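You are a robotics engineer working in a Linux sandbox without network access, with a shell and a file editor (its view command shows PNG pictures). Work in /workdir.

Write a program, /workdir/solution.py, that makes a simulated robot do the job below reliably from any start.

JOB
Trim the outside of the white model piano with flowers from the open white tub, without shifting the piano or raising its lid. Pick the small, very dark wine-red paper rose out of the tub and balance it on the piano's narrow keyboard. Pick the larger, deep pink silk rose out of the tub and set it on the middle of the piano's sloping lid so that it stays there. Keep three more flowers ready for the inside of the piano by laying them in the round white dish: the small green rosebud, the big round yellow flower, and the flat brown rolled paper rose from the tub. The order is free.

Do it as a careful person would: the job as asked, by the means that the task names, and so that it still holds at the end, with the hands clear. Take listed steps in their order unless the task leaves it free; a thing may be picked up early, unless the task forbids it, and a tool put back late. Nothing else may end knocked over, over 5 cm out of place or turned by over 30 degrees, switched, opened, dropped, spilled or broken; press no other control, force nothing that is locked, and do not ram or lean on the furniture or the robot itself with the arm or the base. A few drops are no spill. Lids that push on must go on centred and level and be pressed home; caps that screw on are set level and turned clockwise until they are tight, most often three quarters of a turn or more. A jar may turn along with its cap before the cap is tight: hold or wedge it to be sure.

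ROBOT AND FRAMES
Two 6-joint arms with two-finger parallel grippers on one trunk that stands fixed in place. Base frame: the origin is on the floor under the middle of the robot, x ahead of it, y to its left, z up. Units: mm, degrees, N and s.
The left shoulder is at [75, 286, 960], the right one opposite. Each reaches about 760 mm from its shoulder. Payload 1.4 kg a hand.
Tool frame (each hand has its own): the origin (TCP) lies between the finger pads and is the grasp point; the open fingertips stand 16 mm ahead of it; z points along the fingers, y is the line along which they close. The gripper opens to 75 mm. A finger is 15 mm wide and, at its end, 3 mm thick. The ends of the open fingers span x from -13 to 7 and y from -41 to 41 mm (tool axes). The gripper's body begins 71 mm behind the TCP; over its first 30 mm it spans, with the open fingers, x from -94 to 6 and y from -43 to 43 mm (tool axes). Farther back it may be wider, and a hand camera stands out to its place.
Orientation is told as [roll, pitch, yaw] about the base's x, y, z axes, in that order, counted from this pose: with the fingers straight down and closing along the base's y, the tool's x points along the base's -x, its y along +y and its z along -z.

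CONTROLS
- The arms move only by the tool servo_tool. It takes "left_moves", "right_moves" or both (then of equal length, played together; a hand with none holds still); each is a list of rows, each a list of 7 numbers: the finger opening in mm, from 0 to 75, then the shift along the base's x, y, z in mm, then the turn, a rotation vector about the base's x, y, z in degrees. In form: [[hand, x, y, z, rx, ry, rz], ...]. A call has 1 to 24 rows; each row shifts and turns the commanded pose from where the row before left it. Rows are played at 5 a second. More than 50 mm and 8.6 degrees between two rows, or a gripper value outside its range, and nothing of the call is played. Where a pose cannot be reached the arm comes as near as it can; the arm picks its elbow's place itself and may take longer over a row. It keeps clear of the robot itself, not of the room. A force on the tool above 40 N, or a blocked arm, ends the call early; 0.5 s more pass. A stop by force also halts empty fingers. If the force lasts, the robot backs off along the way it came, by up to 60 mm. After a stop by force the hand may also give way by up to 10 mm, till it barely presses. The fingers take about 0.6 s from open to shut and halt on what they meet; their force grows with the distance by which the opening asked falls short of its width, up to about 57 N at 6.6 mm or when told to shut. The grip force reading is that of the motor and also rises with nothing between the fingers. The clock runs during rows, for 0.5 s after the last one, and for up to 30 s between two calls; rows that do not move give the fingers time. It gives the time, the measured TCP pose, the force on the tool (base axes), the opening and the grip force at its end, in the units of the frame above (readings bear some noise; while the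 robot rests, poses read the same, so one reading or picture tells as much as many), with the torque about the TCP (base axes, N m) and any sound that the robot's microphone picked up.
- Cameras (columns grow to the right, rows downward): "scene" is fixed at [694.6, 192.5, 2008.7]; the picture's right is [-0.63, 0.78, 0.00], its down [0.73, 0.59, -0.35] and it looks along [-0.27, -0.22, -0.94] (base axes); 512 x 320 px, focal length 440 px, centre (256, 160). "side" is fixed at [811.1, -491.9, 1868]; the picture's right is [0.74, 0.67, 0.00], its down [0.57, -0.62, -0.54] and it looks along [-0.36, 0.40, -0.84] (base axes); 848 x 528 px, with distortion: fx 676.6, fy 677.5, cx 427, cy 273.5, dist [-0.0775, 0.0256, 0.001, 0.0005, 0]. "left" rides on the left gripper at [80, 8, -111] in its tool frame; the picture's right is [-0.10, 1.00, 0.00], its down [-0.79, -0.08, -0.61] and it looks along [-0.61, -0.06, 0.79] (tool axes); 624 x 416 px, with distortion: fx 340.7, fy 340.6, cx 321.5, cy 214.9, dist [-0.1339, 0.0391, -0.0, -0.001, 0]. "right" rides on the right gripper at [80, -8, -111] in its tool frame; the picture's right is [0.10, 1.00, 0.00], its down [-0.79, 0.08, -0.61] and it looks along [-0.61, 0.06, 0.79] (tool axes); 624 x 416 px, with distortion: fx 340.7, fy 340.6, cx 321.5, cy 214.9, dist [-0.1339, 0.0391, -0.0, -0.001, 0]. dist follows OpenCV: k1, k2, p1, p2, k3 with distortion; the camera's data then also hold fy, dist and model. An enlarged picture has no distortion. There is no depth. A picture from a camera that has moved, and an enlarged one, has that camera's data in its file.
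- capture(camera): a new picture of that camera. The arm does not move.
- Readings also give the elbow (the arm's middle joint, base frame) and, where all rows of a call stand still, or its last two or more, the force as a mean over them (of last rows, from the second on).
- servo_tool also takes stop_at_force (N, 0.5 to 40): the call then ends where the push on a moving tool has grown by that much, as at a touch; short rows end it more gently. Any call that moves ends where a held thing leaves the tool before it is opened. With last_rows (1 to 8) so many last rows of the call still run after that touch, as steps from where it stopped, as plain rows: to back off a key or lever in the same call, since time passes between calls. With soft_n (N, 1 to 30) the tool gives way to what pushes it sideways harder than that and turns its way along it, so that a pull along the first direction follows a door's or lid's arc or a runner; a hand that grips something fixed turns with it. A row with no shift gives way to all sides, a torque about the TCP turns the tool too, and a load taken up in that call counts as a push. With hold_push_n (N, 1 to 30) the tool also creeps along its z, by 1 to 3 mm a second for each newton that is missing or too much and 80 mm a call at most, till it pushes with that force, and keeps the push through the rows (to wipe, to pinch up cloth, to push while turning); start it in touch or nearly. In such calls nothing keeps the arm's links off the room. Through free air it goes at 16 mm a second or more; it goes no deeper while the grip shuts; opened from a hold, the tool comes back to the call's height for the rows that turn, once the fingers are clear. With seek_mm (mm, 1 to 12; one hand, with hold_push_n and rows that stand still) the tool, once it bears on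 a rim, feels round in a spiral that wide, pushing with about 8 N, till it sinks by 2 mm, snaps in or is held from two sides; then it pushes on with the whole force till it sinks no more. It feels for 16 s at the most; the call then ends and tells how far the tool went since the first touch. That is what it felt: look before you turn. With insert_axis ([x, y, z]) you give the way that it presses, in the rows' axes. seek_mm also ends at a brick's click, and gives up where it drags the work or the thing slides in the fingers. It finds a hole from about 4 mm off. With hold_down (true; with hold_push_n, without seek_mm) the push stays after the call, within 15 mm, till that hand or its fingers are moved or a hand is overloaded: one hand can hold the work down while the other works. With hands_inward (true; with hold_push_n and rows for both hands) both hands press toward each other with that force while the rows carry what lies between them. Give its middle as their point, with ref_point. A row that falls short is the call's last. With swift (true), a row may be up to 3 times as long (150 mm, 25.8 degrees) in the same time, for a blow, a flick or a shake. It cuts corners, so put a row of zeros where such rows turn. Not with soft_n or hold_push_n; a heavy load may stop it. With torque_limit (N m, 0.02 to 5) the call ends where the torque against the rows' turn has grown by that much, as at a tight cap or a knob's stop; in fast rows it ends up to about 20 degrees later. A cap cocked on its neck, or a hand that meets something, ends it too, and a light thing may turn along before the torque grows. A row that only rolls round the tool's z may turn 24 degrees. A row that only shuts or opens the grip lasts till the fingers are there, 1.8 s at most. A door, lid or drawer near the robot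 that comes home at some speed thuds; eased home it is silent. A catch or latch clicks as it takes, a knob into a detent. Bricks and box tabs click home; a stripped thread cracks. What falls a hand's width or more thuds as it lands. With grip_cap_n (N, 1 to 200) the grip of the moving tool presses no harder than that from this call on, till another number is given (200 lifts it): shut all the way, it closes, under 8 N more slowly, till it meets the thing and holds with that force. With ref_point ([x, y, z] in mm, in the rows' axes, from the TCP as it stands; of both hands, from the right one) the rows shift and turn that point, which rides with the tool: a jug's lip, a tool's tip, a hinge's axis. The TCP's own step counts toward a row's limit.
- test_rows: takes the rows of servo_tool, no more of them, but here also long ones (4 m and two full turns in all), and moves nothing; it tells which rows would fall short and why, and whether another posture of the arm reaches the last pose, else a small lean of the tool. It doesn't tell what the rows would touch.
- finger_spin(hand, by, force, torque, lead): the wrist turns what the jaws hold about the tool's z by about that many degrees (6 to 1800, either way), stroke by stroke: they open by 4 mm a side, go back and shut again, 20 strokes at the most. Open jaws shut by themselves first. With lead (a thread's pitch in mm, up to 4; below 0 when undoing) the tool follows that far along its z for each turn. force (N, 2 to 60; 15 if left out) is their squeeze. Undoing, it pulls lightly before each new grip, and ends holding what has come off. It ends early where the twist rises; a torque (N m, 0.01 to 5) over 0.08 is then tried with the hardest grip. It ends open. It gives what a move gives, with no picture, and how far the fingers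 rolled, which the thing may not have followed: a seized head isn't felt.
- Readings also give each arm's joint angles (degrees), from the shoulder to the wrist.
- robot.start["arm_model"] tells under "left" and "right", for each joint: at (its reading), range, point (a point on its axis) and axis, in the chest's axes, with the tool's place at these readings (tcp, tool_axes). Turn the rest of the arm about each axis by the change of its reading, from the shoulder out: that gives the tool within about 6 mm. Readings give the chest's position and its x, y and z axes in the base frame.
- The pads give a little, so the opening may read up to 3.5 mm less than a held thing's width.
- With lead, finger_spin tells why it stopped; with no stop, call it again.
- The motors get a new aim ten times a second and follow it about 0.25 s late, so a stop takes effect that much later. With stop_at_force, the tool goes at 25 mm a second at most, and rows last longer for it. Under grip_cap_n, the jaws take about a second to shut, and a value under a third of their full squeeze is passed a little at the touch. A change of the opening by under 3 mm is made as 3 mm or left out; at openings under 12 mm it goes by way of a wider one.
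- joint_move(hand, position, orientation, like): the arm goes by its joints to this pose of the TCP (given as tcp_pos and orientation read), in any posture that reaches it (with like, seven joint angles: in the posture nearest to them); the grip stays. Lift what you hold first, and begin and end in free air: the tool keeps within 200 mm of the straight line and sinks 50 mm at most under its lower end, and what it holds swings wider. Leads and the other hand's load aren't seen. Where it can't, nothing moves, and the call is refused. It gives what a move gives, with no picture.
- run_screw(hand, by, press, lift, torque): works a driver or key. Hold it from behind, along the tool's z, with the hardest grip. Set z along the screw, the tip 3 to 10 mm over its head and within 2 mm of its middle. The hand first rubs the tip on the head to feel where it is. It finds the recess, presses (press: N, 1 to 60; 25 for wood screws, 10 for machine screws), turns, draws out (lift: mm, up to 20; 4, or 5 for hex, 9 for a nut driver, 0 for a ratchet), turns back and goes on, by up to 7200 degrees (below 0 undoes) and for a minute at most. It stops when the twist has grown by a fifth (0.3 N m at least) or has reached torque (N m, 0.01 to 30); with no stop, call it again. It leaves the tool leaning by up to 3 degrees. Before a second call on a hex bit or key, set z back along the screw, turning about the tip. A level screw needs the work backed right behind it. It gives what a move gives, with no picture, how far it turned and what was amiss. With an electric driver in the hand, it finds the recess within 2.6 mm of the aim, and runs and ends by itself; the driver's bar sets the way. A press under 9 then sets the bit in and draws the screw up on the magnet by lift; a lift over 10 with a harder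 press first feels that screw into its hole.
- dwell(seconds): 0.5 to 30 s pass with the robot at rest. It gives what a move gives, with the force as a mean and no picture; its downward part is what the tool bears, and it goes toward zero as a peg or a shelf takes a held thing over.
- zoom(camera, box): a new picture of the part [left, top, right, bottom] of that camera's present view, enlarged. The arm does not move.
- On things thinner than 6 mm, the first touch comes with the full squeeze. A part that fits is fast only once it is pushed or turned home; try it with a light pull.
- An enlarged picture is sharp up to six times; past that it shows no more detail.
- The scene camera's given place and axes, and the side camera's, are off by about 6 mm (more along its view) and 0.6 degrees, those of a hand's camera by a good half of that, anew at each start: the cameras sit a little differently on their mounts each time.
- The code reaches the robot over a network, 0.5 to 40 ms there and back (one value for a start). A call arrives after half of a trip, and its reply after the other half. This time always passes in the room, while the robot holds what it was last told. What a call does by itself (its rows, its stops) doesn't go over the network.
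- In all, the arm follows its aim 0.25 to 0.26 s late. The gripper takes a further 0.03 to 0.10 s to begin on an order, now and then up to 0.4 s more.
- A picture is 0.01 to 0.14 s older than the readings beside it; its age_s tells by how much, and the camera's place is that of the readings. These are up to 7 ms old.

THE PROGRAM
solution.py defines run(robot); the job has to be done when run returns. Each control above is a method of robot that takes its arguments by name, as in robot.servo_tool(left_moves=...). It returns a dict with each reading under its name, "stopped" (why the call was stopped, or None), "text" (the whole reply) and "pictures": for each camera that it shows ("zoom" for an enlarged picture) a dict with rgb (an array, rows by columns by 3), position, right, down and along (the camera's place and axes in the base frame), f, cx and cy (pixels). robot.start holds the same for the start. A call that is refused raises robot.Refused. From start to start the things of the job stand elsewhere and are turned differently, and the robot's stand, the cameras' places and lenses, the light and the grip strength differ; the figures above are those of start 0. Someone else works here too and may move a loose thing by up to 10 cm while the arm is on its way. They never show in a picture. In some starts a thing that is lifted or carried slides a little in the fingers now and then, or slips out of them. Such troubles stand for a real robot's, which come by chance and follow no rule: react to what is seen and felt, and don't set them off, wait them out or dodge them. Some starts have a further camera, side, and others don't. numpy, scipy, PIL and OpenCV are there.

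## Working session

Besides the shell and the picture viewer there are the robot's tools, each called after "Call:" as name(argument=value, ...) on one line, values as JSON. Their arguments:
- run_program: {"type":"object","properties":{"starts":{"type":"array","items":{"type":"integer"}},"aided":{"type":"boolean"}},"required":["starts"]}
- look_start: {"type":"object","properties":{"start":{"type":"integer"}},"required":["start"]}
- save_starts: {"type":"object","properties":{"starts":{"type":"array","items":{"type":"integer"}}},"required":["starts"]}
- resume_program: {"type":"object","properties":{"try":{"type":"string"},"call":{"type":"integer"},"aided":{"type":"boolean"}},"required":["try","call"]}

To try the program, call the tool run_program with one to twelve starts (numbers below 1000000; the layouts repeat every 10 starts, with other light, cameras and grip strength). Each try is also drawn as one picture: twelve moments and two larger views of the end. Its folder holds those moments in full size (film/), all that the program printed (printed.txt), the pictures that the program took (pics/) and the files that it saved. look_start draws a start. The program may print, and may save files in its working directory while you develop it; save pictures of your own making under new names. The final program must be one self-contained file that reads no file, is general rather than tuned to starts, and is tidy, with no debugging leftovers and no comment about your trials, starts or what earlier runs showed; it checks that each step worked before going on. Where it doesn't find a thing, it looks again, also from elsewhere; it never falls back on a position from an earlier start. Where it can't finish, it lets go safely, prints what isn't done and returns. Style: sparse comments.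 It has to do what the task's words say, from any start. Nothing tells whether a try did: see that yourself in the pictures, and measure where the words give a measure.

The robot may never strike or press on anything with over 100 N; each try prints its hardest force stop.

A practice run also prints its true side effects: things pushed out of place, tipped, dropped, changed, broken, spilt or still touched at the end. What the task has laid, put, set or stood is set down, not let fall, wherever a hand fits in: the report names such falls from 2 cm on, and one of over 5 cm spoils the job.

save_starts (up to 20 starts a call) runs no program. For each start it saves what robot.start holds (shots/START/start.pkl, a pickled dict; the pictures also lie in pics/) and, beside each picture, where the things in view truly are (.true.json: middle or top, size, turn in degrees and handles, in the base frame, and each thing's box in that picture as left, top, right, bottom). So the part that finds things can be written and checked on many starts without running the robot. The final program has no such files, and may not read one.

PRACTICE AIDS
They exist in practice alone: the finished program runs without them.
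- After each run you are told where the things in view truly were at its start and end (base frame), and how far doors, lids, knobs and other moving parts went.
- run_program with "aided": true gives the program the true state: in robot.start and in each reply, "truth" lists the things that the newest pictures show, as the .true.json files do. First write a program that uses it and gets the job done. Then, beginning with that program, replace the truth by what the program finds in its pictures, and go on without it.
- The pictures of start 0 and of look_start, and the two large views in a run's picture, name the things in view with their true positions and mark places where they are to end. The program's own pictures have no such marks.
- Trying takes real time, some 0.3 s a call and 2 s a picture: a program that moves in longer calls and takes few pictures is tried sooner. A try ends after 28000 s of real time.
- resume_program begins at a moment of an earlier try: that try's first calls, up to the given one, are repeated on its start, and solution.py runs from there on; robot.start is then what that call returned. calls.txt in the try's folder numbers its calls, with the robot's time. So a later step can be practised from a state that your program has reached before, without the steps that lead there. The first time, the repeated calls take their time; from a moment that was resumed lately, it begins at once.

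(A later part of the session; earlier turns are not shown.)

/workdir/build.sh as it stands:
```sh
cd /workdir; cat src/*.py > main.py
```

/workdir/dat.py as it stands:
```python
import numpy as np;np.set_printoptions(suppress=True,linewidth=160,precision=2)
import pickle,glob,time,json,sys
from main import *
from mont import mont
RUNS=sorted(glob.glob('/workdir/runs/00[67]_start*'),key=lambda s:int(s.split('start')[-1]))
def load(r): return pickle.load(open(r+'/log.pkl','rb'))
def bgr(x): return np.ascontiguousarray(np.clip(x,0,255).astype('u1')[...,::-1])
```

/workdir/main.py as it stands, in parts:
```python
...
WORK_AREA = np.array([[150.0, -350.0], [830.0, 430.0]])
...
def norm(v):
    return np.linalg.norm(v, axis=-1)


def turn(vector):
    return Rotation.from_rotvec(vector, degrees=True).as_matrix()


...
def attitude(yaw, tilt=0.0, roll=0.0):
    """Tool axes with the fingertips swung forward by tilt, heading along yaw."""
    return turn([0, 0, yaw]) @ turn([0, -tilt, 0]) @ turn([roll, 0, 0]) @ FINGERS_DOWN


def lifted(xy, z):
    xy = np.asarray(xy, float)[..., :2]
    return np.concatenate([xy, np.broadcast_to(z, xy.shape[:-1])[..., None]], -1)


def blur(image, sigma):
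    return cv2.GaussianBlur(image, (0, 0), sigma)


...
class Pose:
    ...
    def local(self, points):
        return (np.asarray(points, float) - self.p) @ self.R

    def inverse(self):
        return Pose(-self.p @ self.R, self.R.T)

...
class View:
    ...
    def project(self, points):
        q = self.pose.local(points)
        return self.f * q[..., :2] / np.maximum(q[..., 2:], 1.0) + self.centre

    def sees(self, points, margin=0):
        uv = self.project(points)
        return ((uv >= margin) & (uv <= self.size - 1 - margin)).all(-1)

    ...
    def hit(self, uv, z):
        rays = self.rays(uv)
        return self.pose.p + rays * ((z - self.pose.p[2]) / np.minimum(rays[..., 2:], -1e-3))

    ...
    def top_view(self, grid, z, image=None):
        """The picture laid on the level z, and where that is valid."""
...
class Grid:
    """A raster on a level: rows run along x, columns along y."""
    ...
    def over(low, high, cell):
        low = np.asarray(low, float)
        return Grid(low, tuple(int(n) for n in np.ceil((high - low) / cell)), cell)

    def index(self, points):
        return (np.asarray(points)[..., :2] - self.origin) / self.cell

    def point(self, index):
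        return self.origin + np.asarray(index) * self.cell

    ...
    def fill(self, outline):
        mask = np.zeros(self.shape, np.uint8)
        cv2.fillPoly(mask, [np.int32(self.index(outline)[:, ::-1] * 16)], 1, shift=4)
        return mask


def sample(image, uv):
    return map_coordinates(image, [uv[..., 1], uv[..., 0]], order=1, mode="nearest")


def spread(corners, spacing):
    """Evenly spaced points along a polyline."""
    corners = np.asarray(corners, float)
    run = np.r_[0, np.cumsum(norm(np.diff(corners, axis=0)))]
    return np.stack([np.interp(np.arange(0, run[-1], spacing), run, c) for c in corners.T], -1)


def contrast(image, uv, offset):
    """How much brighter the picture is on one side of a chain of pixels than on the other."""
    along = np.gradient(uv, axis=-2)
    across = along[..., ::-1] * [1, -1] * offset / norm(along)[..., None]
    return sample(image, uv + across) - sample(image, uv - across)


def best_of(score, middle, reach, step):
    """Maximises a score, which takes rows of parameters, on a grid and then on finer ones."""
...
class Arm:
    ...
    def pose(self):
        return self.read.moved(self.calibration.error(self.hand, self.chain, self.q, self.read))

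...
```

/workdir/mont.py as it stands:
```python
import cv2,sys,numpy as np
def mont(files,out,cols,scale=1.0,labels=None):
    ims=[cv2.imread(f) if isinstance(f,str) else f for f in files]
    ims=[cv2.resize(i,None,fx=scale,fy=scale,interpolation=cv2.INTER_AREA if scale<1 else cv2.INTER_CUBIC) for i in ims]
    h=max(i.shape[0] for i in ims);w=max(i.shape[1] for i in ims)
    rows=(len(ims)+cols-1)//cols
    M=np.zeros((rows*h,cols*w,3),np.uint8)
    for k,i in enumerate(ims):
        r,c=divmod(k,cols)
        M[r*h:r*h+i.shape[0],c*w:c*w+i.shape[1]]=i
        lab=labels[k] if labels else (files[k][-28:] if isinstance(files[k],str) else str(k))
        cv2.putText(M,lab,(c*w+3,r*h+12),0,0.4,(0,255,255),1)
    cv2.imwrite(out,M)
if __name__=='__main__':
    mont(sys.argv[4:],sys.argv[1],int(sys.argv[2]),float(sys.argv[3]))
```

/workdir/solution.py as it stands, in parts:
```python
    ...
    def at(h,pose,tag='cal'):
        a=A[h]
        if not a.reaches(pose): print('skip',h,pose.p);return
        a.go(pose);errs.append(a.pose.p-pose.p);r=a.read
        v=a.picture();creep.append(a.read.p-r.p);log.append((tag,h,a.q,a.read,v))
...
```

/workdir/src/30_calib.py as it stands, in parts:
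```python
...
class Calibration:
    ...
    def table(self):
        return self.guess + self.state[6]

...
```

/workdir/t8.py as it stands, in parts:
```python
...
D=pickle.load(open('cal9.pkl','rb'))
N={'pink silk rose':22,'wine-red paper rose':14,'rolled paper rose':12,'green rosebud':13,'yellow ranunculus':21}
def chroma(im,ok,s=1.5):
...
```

View /workdir/v/a.png

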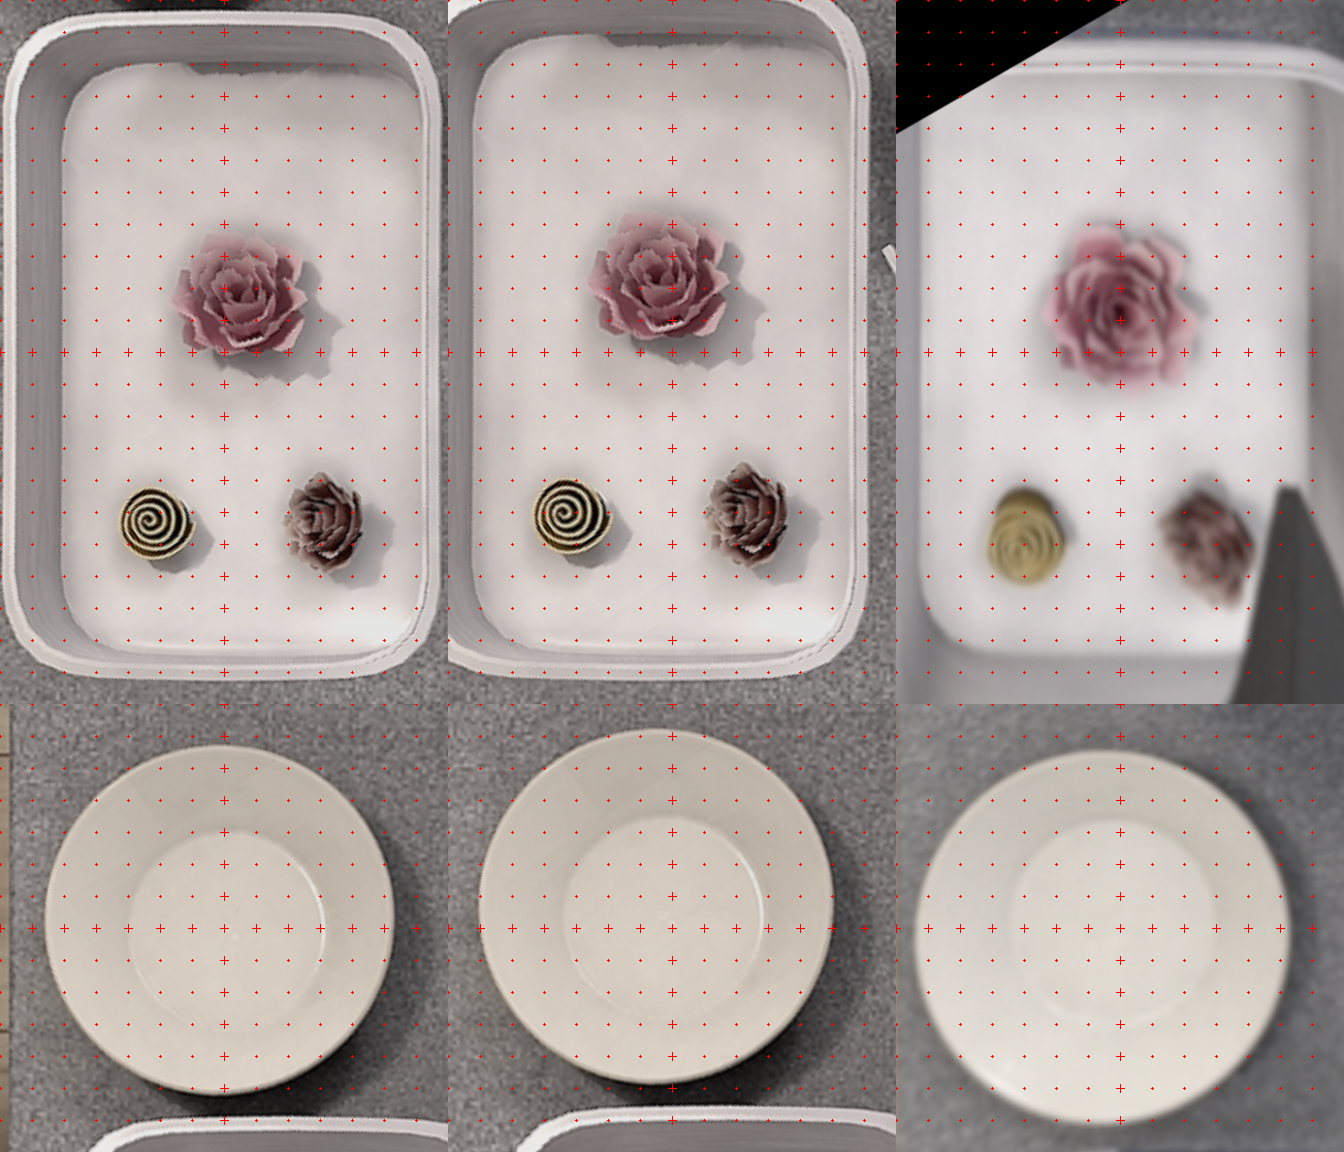

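```bash
cd /workdir && cat > src/50_bench.py <<'E'
@dataclass(frozen=True)
class Kind:
    name: str
    hue: float
    radius: float
    height: float
    bite: float  # how far behind the fingertips its middle is held


PINK = Kind("pink silk rose", 15, 21.5, 30, 9)
WINE = Kind("wine-red paper rose", 34, 14.5, 23, 5)
YELLOW = Kind("yellow flower", 77, 21.5, 29, 7)
GREEN = Kind("green rosebud", 89, 13, 26, 6)
ROLLED = Kind("rolled paper rose", 76, 12, 15, 2)
KINDS = (YELLOW, PINK, WINE, GREEN, ROLLED)


@dataclass
class Flower:
    kind: Kind
    middle: np.ndarray
    ellipse: np.ndarray

    def half_width(self, direction):
        direction = direction[..., :2] / (norm(direction[..., :2])[..., None] + 1e-9)
        return np.sqrt(np.einsum("...i,ij,...j", direction, self.ellipse, direction))

    def distance(self, points):
        offset = points - self.middle
        return prism(norm(offset[..., :2]) - self.half_width(offset), offset[..., 2] - self.kind.height / 2)


def prism(side, top):
    """Distance from an upright body, given those from its side and from its top."""
    return np.hypot(np.maximum(side, 0), np.maximum(top, 0)) + np.minimum(np.maximum(side, top), 0)


def box_side(points, middle, half, radius=0.0):
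    x, y = np.moveaxis(np.abs(points[..., :2] - middle) - half + radius, -1, 0)
    return prism(x, y) - radius


def rounded_box(half, radius):
    angles = np.radians([90 * quarter + a for quarter in range(4) for a in range(0, 91, 15)])
    corners = np.repeat([[1, 1], [-1, 1], [-1, -1], [1, -1]], 7, axis=0) * (np.array(half) - radius)
    points = corners + radius * np.c_[np.cos(angles), np.sin(angles)]
    return spread(np.vstack([points, points[:1]]), 2.0)


class Piano:
    """Frame: x along the keys to the lid's high side, y from the wall behind the keys to the tail."""
    name, YAWS = "piano", 360
    KEYS, SLOPE = 61.0, 11.9
    LID = np.array([(-80.3, -4), (-73, -4), (-71, 0), (63, 0), (65, -4), (69.3, -4), (69.3, 40), (68, 48), (64, 55),
                    (55, 61), (43, 69), (36, 77), (32.5, 85), (31.5, 95), (31.5, 155), (30, 167), (26, 180),
                    (20, 190), (10, 200), (0, 204.5), (-12, 207), (-25, 208), (-40, 206.5), (-52, 203.5),
                    (-62, 198), (-70, 191), (-76, 182), (-79, 172), (-80.3, 160), (-80.3, -4)])
    BLACK_KEYS = [-71.2 + 6.78 * k for k in range(1, 21) if k % 7 in (1, 2, 4, 5, 6)]

    def __init__(self):
        edge = spread(self.LID, 2.0)
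        self.outline = lifted(edge, self.lid_height(edge))
        self.grid = Grid.over([-200, -150], np.array([200, 330]), 1.0)
        inside = self.grid.fill(self.LID)
        self.side = distance_transform_edt(1 - inside) - distance_transform_edt(inside)

    def lid_height(self, points):
        return 113 + (np.clip(points[..., 0], -80, 70) + 21.7) * np.tan(np.radians(self.SLOPE))

    def lid_side(self, points):
        return sample(self.side, self.grid.index(points)[..., ::-1])

    def ground(self, points):
        keys = np.where(box_side(points, [0, -12], [76, 13.5]) < 0, self.KEYS, 0)
        return np.where(self.lid_side(points) < 0, self.lid_height(points), keys)

    def distance(self, points):
        z = points[..., 2]
        over_lid = z - self.lid_height(points)
        return np.min([prism(self.lid_side(points), over_lid),
                       prism(box_side(points, [0, -12], [76, 13.5]), z - self.KEYS),
                       prism(box_side(np.abs(points) * [1, -1, 1], [74.5, -12], [2, 16]), z - 85)
                       + 99 * (points[..., 1] > 4),
                       prism(box_side(points, [44, 38], [27, 36]), over_lid - 4),
                       prism(box_side(points, [2, 178], [21, 29]), over_lid - 4),
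                       *(prism(box_side(points, [-73, y], [23, 13]), over_lid - 5) for y in (41, 133))], axis=0)


class Tub:
    name, YAWS = "tub", 180
    FLOOR, RIM, HALF = 3.0, 58.0, np.array([104.0, 68.0])
    outline = lifted(rounded_box(HALF, 28), RIM)

    def side(self, points):
        return box_side(points, [0, 0], self.HALF, 28)

    def ground(self, points):
        return np.where(self.side(points) < 0, self.FLOOR, 0)

    def distance(self, points):
        side, z = self.side(points), points[..., 2]
        wall = np.maximum(side, -side - np.interp(z, [0, self.RIM], [8.5, 5]))
        return np.minimum(prism(wall, z - self.RIM), prism(side, z - self.FLOOR))


class Dish:
    name, YAWS = "dish", 1
    FLOOR, RIM, FLAT, RADIUS = 4.5, 24.0, 32.0, 55.0
    outline = lifted(rounded_box([RADIUS, RADIUS], RADIUS - 0.01), RIM)

    def ground(self, points):
        return np.interp(norm(points[..., :2]), [self.FLAT, self.RADIUS], [self.FLOOR, self.RIM], right=0)

    def distance(self, points):
        out, z = norm(points[..., :2]), points[..., 2]
        slope = np.arctan2(self.RIM - self.FLOOR, self.RADIUS - self.FLAT)
        wall = (z - self.FLOOR) * np.cos(slope) - (out - self.FLAT) * np.sin(slope)
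        return np.maximum(np.minimum(z - self.FLOOR, wall), prism(out - self.RADIUS, z - self.RIM))


PIANO, TUB, DISH = Piano(), Tub(), Dish()


class Bench:
    """What is known to stand on the table."""

    def __init__(self, table):
        self.table, self.places, self.flowers = table, {}, {}

    def ground(self, points):
        heights = [thing.ground(pose.local(points)) for thing, pose in self.places.items()]
        return self.table + np.max([np.zeros(points.shape[:-1]), *heights], axis=0)

    def distance(self, points, without=None):
        return np.min([points[..., 2] - self.table,
                       *(thing.distance(pose.local(points)) for thing, pose in self.places.items()),
                       *(flower.distance(points) for kind, flower in self.flowers.items() if kind != without)], axis=0)

    def resting(self, view, pixel, height):
        """The point on a line of sight that lies that high above its ground."""
        line = view.hit(pixel, self.table + height + np.arange(135, -0.01, -0.5)[:, None])
        return line[np.argmax(line[:, 2] - height < self.ground(line) + 0.26)]


E
cat > src/55_sight.py <<'E'
def brightness(rgb, sigma):
    return np.log(blur(rgb.astype(np.float32).mean(2), sigma) + 8)


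def chroma(rgb, valid, sigma=1.2):
    """Redness and yellowness, relative to the mostly neutral surroundings."""
    r, g, b = np.moveaxis(np.log(blur(rgb.astype(np.float32), sigma) + 6), -1, 0)
    tint = np.dstack([r - g, (r + g) / 2 - b])
    return (tint - np.median(tint[valid], axis=0)) * valid[..., None]


def placed(points, tries):
    """Points of a thing for each row of x, y, z and yaw."""
    cos, sin = np.cos(np.radians(tries[:, 3:])), np.sin(np.radians(tries[:, 3:]))
    x, y, z = points.T
    return np.stack([cos * x - sin * y, sin * x + cos * y, z + 0 * cos], -1) + tries[:, None, :3]


def stance(pose):
    return np.r_[pose.p, np.degrees(np.arctan2(pose.R[1, 0], pose.R[0, 0]))]


def standing(row):
    return Pose(row[:3], turn([0, 0, row[3]]))


def fit_outline(view, thing, near, reach=5.0):
    """A light thing's pose near a guess, and how much of its outline shows."""
    scale = view.scale(near.p)
    level = brightness(view.rgb, max(0.7 * scale, 0.8))

    def score(tries):
        edge = view.project(placed(thing.outline, tries))
        return np.tanh(contrast(level, edge, max(scale, 1.0)) / 0.12).mean(1)

    row, fit = best_of(score, stance(near), [reach, reach, 0, 3 * (thing.YAWS > 1)], [1.25, 1.25, 1, 0.75])
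    return standing(row), fit


def search_outline(view, thing, table):
    """Likely poses of a light thing anywhere in the work area."""
    grid = Grid.over(*WORK_AREA + [[-80], [80]], 2.0)
    image, valid = view.top_view(grid, table + thing.outline[:, 2].mean(), blur(view.rgb, 1.0))
    slope = np.dstack(np.gradient(brightness(image, 1.3))) * cv2.erode(np.uint8(valid), np.ones((9, 9)))[..., None]
    slope = np.float32(slope / (norm(slope)[..., None] + 0.03))
    middle, found = thing.outline[:, :2].mean(0), []
    half = int(norm(thing.outline[:, :2] - middle).max() / grid.cell) + 2
    for yaw in range(0, thing.YAWS, 3):
        rotation = turn([0, 0, yaw])[:2, :2]
        edge = (thing.outline[:, :2] - middle) @ rotation.T
        stencil = np.zeros((2 * half + 1, 2 * half + 1, 2), np.float32)
        np.add.at(stencil, tuple(np.int32(np.round(edge / grid.cell) + half).T), np.gradient(edge, axis=0)[:, ::-1] * [-1, 1])
        score = cv2.matchTemplate(slope, stencil, cv2.TM_CCORR)
        spot = np.unravel_index(score.argmax(), score.shape)
        found.append((score.max(), *(grid.point(np.add(spot, half)) - rotation @ middle), table, yaw))
    return [standing(np.array(row[1:])) for row in sorted(found, reverse=True)[:2]]


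def fit_keys(view, near):
    """The piano's pose from its black keys, and how well they show."""
    scale = view.scale(near([0, -8, Piano.KEYS]))
    level = brightness(view.rgb, 0.3 * scale)
    pairs = [[(x + side * 0.9, y), (x + side * 2.6, y)] for x in Piano.BLACK_KEYS for side in (-1, 1) for y in (-4, -7, -10)]
    pairs += [[(x + dx, -11.4), (x + dx, -14.6)] for x in Piano.BLACK_KEYS for dx in (-0.9, -0.3, 0.3, 0.9)]
    black, white = lifted(pairs, Piano.KEYS - 0.3).swapaxes(0, 1)
    sight = view.pose.p - near([0, -8, Piano.KEYS])
    axes = np.array([[*near.R[:, 0], 0], [*near.R[:, 1], 0], [*sight / sight[2], 0], [0, 0, 0, 1]])

    def score(tries):
        rows = stance(near) + tries @ axes
        step = sample(level, view.project(placed(white, rows))) - sample(level, view.project(placed(black, rows)))
        return np.tanh(step / 0.7).mean(1)

    row, fit = best_of(score, np.zeros(4), [5, 7, 3, 1.5], [0.7, 1, 1, 0.75])
    return standing(stance(near) + row @ axes), fit


def facing(view, point):
    """A frame at the point whose z points at the camera."""
    z = (view.pose.p - point) / norm(view.pose.p - point)
    y = np.cross(z, view.pose.R[:, 1])
    y /= norm(y)
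    return Pose(np.asarray(point, float), np.c_[np.cross(y, z), y, z])


def find_blob(view, kind, near, reach, taken=()):
    """Points that cover a flower's silhouette, on the plane through near that faces the camera."""
    frame = facing(view, near)
    extent = reach + 2.2 * kind.radius
    grid = Grid.over([-extent, -extent], np.array([extent, extent]), 0.6 if reach < 50 else 1.0)
    image, valid = replace(view, pose=frame.inverse() @ view.pose).top_view(grid, 0)
    if not valid.any():
        return None
    tint, hue = chroma(image, valid, 0.7 / grid.cell), np.radians(kind.hue)
    along, across = tint @ [np.cos(hue), np.sin(hue)], tint @ [-np.sin(hue), np.cos(hue)]
    member = np.float32(np.clip((along - 0.08) / 0.12, 0, 1) * (np.abs(across) < 0.02 + 0.3 * along))
    spots = grid.points()
    for other in taken:
        sight = frame.local(other.middle) - frame.local(view.pose.p)
        spot = sight[:2] * norm(view.pose.p - near) / -sight[2]
        member[norm(spots - spot) < other.kind.radius] = 0
    size = kind.radius / grid.cell
    ring = norm(np.moveaxis(np.mgrid[-int(1.6 * size):int(1.6 * size) + 1, -int(1.6 * size):int(1.6 * size) + 1], 0, -1)) / size
    core, rim = ring < 0.8, (ring > 1.2) & (ring < 1.6)
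    score = cv2.filter2D(member, -1, np.float32(core / core.sum() - 1.3 * rim / rim.sum())) * (norm(spots) <= reach)
    for _ in range(6):
        peak = np.unravel_index(score.argmax(), score.shape)
        if score[peak] < 0.4:
            break
        away = norm(spots - spots[peak]) / kind.radius
        score[away < 1] = 0
        mean = np.array([along[away < 0.7].mean(), across[away < 0.7].mean()])
        if mean[0] < 0.17 or abs(np.degrees(np.arctan2(mean[1], mean[0]))) > 7:
            continue
        mask = cv2.morphologyEx(np.uint8((member > 0.5) & (away < 1.45)), cv2.MORPH_OPEN, np.ones((3, 3)))
        outlines = cv2.findContours(cv2.morphologyEx(mask, cv2.MORPH_CLOSE, np.ones((5, 5))), cv2.RETR_EXTERNAL, cv2.CHAIN_APPROX_NONE)[0]
        if outlines:
            mask = cv2.fillConvexPoly(np.zeros_like(mask), cv2.convexHull(max(outlines, key=cv2.contourArea)), 1)
            return frame(lifted(spots[mask > 0], 0.0))
    return None


E
sh build.sh; cat > t10.py <<'E'
from dat import *
D=pickle.load(open('cal9.pkl','rb'))
TN={PINK:'pink silk rose',WINE:'wine-red paper rose',ROLLED:'rolled paper rose',GREEN:'green rosebud',YELLOW:'yellow ranunculus'}
ims=[];OUT=[]
for z,S,H,T in D:
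    B=Bench(z);t=time.time();s=''
    for th in (PIANO,TUB,DISH):
        R=[fit_outline(S,th,p) for p in search_outline(S,th,z)];p,f=max(R,key=lambda r:r[1]);B.places[th]=p;s+=f'{th.name} {stance(p)[3]:.1f} {f:.2f} '
    t1=time.time()
    P=B.places[PIANO];G=Pose(np.r_[T['piano keyboard'][:2],z],turn([0,0,-60]))
    fr=P@Pose(np.array([0,-11.,0]),np.eye(3))@G.inverse()
    for k in KINDS:
        b=find_blob(S,k,np.r_[WORK_AREA.mean(0),z+k.height/2],400,B.flowers.values())
        if b is None: s+=' none';continue
        c=B.resting(S,S.project(b.mean(0)),k.height/2);b=find_blob(S,k,c,6);c=B.resting(S,S.project(b.mean(0)),k.height/2)
        B.flowers[k]=Flower(k,c,4*np.cov(b[:,:2].T));s+=' '+str((c-fr(T[TN[k]]+[0,0,z-760]))[:2].round(1))
    s+=' tub'+str((B.places[TUB].p-fr(T['flower tub']))[:2].round(1))
    print(s,round(t1-t,1),round(time.time()-t1,1))
    for h,v in [('s',S)]+H:
        if h=='s' or (v.sees(P([[-70,-10,60],[70,-10,60]])).all() and P.local(v.pose.p)[1]<-60 and v.project(P([0,-10,60]))[1]<200):
            p,f=fit_keys(v,P);print('    ',h,P.local(p.p).round(1),round(stance(p)[3]-stance(P)[3],2),round(f,2),end='')
    print();OUT.append(B)
print({k.name[:4]:np.mean([2*np.sqrt(np.linalg.eigvalsh(B.flowers[k].ellipse)) for B in OUT],0) for k in KINDS})
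E
python t10.py
```

```text
piano -60.2 0.82 tub 179.8 0.99 dish 0.0 1.00  [-3.1 -1.5] [ 0.6 -2.7] [-0.5 -1.7] [-1.  -2.7] [-0.7 -4.9] tub[-0.2 -1.9] 3.6 0.8
     s [ 1.  -3.9 -2.9] -2.81 0.24     right [ 1.2 -0.8  0.6] -0.02 0.9     right [ 0.9 -1.   0.8] 0.0 0.88     right [ 1.  -1.   0.5] 0.02 0.92     right [ 1.2 -1.2  0.6] 0.16 0.92     left [ 0.5 -1.7  1.3] 0.52 0.94     left [ 1.7 -0.3 -0.3] 0.68 0.89
piano -60.2 0.91 tub -0.2 1.00 dish 0.0 1.00  [-0.  -1.2] [-0.1 -2.4] [-1.2 -1.6] [-1.3 -1.9] [-1.2 -4.7] tub[-1.2 -2.1] 3.5 0.8
     s [ 0.4 -1.7 -0.2] -0.05 0.56     right [ 0.9 -0.9  0.9] -0.14 0.87     right [ 0.6 -1.3  0.8] -0.09 0.9     left [-0.2 -0.5  1.4] -0.49 0.75     left [ 0.3 -1.3  0.5] 0.59 0.95
piano -60.1 0.85 tub 179.9 1.00 dish 0.0 1.00  [-2.1 -0.8] [ 0.2 -2.3] [-1.1 -1.5] [-1.  -1.8] [-1.  -4.4] tub[-0.9 -1.8] 3.1 0.6
     s [ 0.8 -2.1 -3.3] -0.16 0.66     right [ 0.9 -0.2 -0.1] -0.05 0.73     right [ 1.  -0.4  0.3] 0.0 0.63     right [ 1.  -0.3 -0.1] -0.14 0.78     left [ 0.9 -0.6  0.2] 0.09 0.9     left [ 2.1 -0.1 -0.9] 0.23 0.82
piano -60.1 0.92 tub 179.6 1.00 dish 0.0 1.00  [ 0.4 -1.7] [-0.1 -1. ] [-1.7 -0.5] [-0.4 -0.8] [-1.8 -3. ] tub[-1.5 -1. ] 3.4 0.9
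     s [-0.3 -1.3 -2.6] -0.7 0.64     right [-0.4  0.8 -0.8] -0.16 0.79     right [-0.   0.7 -0.6] -0.19 0.83     left [ 0.5  0.2 -0.8] -0.09 0.86     left [ 0.5  0.6 -1.7] -0.49 0.9     left [ 0.4  0.2 -0.5] -0.26 0.83
piano -59.0 0.84 tub 1.1 0.99 dish 0.0 1.00  [-0.4 -1.8] [ 0.7 -2.5] [-0.6 -1.6] [-1.1 -2.8] [-0.4 -4.8] tub[-0.4 -2. ] 3.5 0.9
     s [ 1.  -1.5  0.9] 0.12 0.46     right [ 1.  -0.9  0.7] 0.02 0.9     right [ 0.7 -1.   0.8] 0.05 0.89     right [ 0.7 -1.3  0.8] 0.12 0.91     right [ 0.8 -1.4  0.7] -0.12 0.72     left [ 0.1 -1.3  1.3] 0.68 0.94     left [ 0.3 -1.4  0.7] 0.33 0.87
piano -60.0 0.91 tub 0.0 0.99 dish 0.0 1.00  [-1.7 -0.1] [-0.  -2.5] [-0.8 -1.5] [-1.9 -1.9] [-0.3 -4. ] tub[-1.5 -3. ] 3.5 0.9
     s [ 1.  -1.3  3. ] -0.05 0.91     right [ 0.8 -1.   1.1] -0.09 0.87     right [ 0.4 -1.4  1. ] -0.14 0.88     left [ 0.5 -1.5  0.2] 0.23 0.96     left [ 0.7 -0.7  0.1] 0.8 0.92
piano -59.6 0.85 tub 0.4 0.96 dish 0.0 1.00  [-4.2 -2.9] [-0.2 -3.1] [-0.9 -2. ] [-2.3 -2. ] [-0.6 -5.3] tub[-1.1 -2.9] 3.7 0.7
     s [ 0.9 -1.5  4.9] 0.14 0.73     right [ 1.1 -2.   2.1] -0.12 0.87     right [ 0.1 -2.3  2.1] -0.07 0.75     right [ 0.4 -2.3  1.7] -0.19 0.89     left [-0.4 -3.   2.2] 0.14 0.95     left [ 0.2 -1.5  0.8] 0.33 0.92
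piano -59.7 0.92 tub 0.2 1.00 dish 0.0 1.00  [-3.9 -1.9] [-0.2 -1.9] [-1.2 -1.2] [-1.5 -2.1] [-0.8 -3.8] tub[-1.5 -2.2] 2.8 0.8
     s [ 0.5 -1.2  2.1] -0.33 0.91     right [ 0.4 -0.9  0.7] -0.09 0.89     right [ 0.2 -1.   0.6] 0.05 0.91     left [-0.  -0.9  0.6] 0.21 0.89     left [ 0.2 -0.5 -0.1] 0.14 0.71     left [-0.3 -0.9  0.8] 0.05 0.93     left [-0.2 -0.9  0.6] 0.19 0.89
piano -60.0 0.90 tub -0.1 0.99 dish 0.0 1.00  [-1.5 -0.3] [-0.1 -2.7] [-1. -2.] [-2.3 -3. ] [-0.6 -3.9] tub[-1.5 -3.4] 3.2 0.8
     s [ 1.4 -1.5  4.7] -0.09 0.91     right [ 0.8 -1.5  1.2] -0.14 0.9     right [ 0.4 -1.5  1. ] -0.07 0.9     left [-0.2 -2.3  1.7] 0.33 0.95
{'yell': array([40.79, 44.42]), 'pink': array([38.74, 43.13]), 'wine': array([24.08, 29.75]), 'gree': array([27.1 , 29.41]), 'roll': array([23.21, 24.73])}
```

```bash
cd /workdir && cat > src/60_plan.py <<'E'
@lru_cache
def hand_shape(hand, opening):
    """Points on the gripper in the tool's frame, and the share of the usual margin that each can do without."""
    points = []
    for z in (16, 12, 7, 1, -6, -14, -22, -30, -38, -46, -54):
        front = np.interp(z, [-54, -48, -38, -27, 16], [-96, -73, -53, -43, -5])
        thickness = np.interp(z, [-54, -35, -10, 16], [19, 16, 7.5, 3])
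        points += [(x, side * (opening / 2 + t), z) for x in np.linspace(front, 6.5, int((6.5 - front) / 9) + 2)
                   for side in (-1, 1) for t in (0, thickness)]
    points += [(x, y, z) for x in (-96, -62, -28, 7) for y in np.linspace(-44, 44, 7) for z in (-56, -78, -101)]
    middle = 8 if hand == "left" else -8
    camera = spread([(-15, -117), (71, -117), (88.5, -104), (101, -123), (84, -138)], 9.0)
    points += [(x, middle + y, z) for x, z in camera for y in (-15, 0, 15)]
    points = np.array(points, float)
    return points, np.interp(points[:, 2], [-10, 12], [0, 4])


@dataclass
class Site:
    """Where a flower is to stand: its foot's pose, on what, and the way by which it comes in."""
    foot: Pose
    thing: object = None
    away: np.ndarray = field(default_factory=lambda: np.zeros(3))


@dataclass
class Hold:
    """A pose of the tool at a flower, with the opening and the flower's middle in the tool's frame."""
    cost: float
    pose: Pose
    opening: int
    middle: np.ndarray


class Planner:
    MARGIN = 3.5
    LEANS = [(tilt, roll) for tilt in range(0, 45, 4) for roll in (0, -5, 5, -10, 10, -15, 15)]

    def __init__(self, bench):
        self.bench = bench

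    def room(self, arm, poses, opening, kind=None):
        points, spare = hand_shape(arm.hand, opening)
        return (self.bench.distance(np.array([pose(points) for pose in poses]), kind) + spare).min(1)

    def holds(self, arm, kind, options):
        """The options, priced by their room as well, cheapest first."""
        for opening in {option.opening for option in options}:
            alike = [option for option in options if option.opening == opening]
            for option, room in zip(alike, self.room(arm, [option.pose for option in alike], opening, kind)):
                option.cost += 40 * np.exp(-room / 2.5) if room > self.MARGIN else np.inf
        return sorted((option for option in options if option.cost < np.inf), key=lambda option: option.cost)

    def headings(self, arm, point):
        x, y, _ = point - arm.chain.points[0]
        return [(np.degrees(np.arctan2(y, x)) + off, 0.02 * abs(off)) for off in range(-64, 65, 8)]

    def grasps(self, arm, flower, tilt, roll):
        options, kind = [], flower.kind
        for yaw, cost in self.headings(arm, flower.middle):
            axes = attitude(yaw, tilt, roll)
            width = 2 * flower.half_width(axes[:, 1])
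            for gap, gap_cost in ((8, 0), (4.5, 2)):
                opening = int(min(width + 2 * gap + kind.height * abs(np.sin(np.radians(roll))), FULL_OPENING) / 2) * 2
                for bite, bite_cost in ((kind.bite, 0), (kind.bite - 3, 2.5)):
                    middle = np.array([0.5 - 0.45 * max(bite - 1, 0), 0, 16 - bite])
                    options.append(Hold(cost + gap_cost + bite_cost + 0.15 * width, Pose(flower.middle - axes @ middle, axes), opening, middle))
        return self.holds(arm, kind, options)

    def settings(self, arm, kind, sites, middle, opening, tilt, roll):
        options = []
        for site, site_cost in sites:
            for yaw, cost in self.headings(arm, site.foot.p):
                axes = site.foot.R @ attitude(yaw, tilt, roll)
                options.append(Hold(cost + site_cost, Pose(site.foot(UP * kind.height / 2) - axes @ middle, axes), opening, site))
        return self.holds(arm, kind, options)
E
echo
```

```text
(no output)
```

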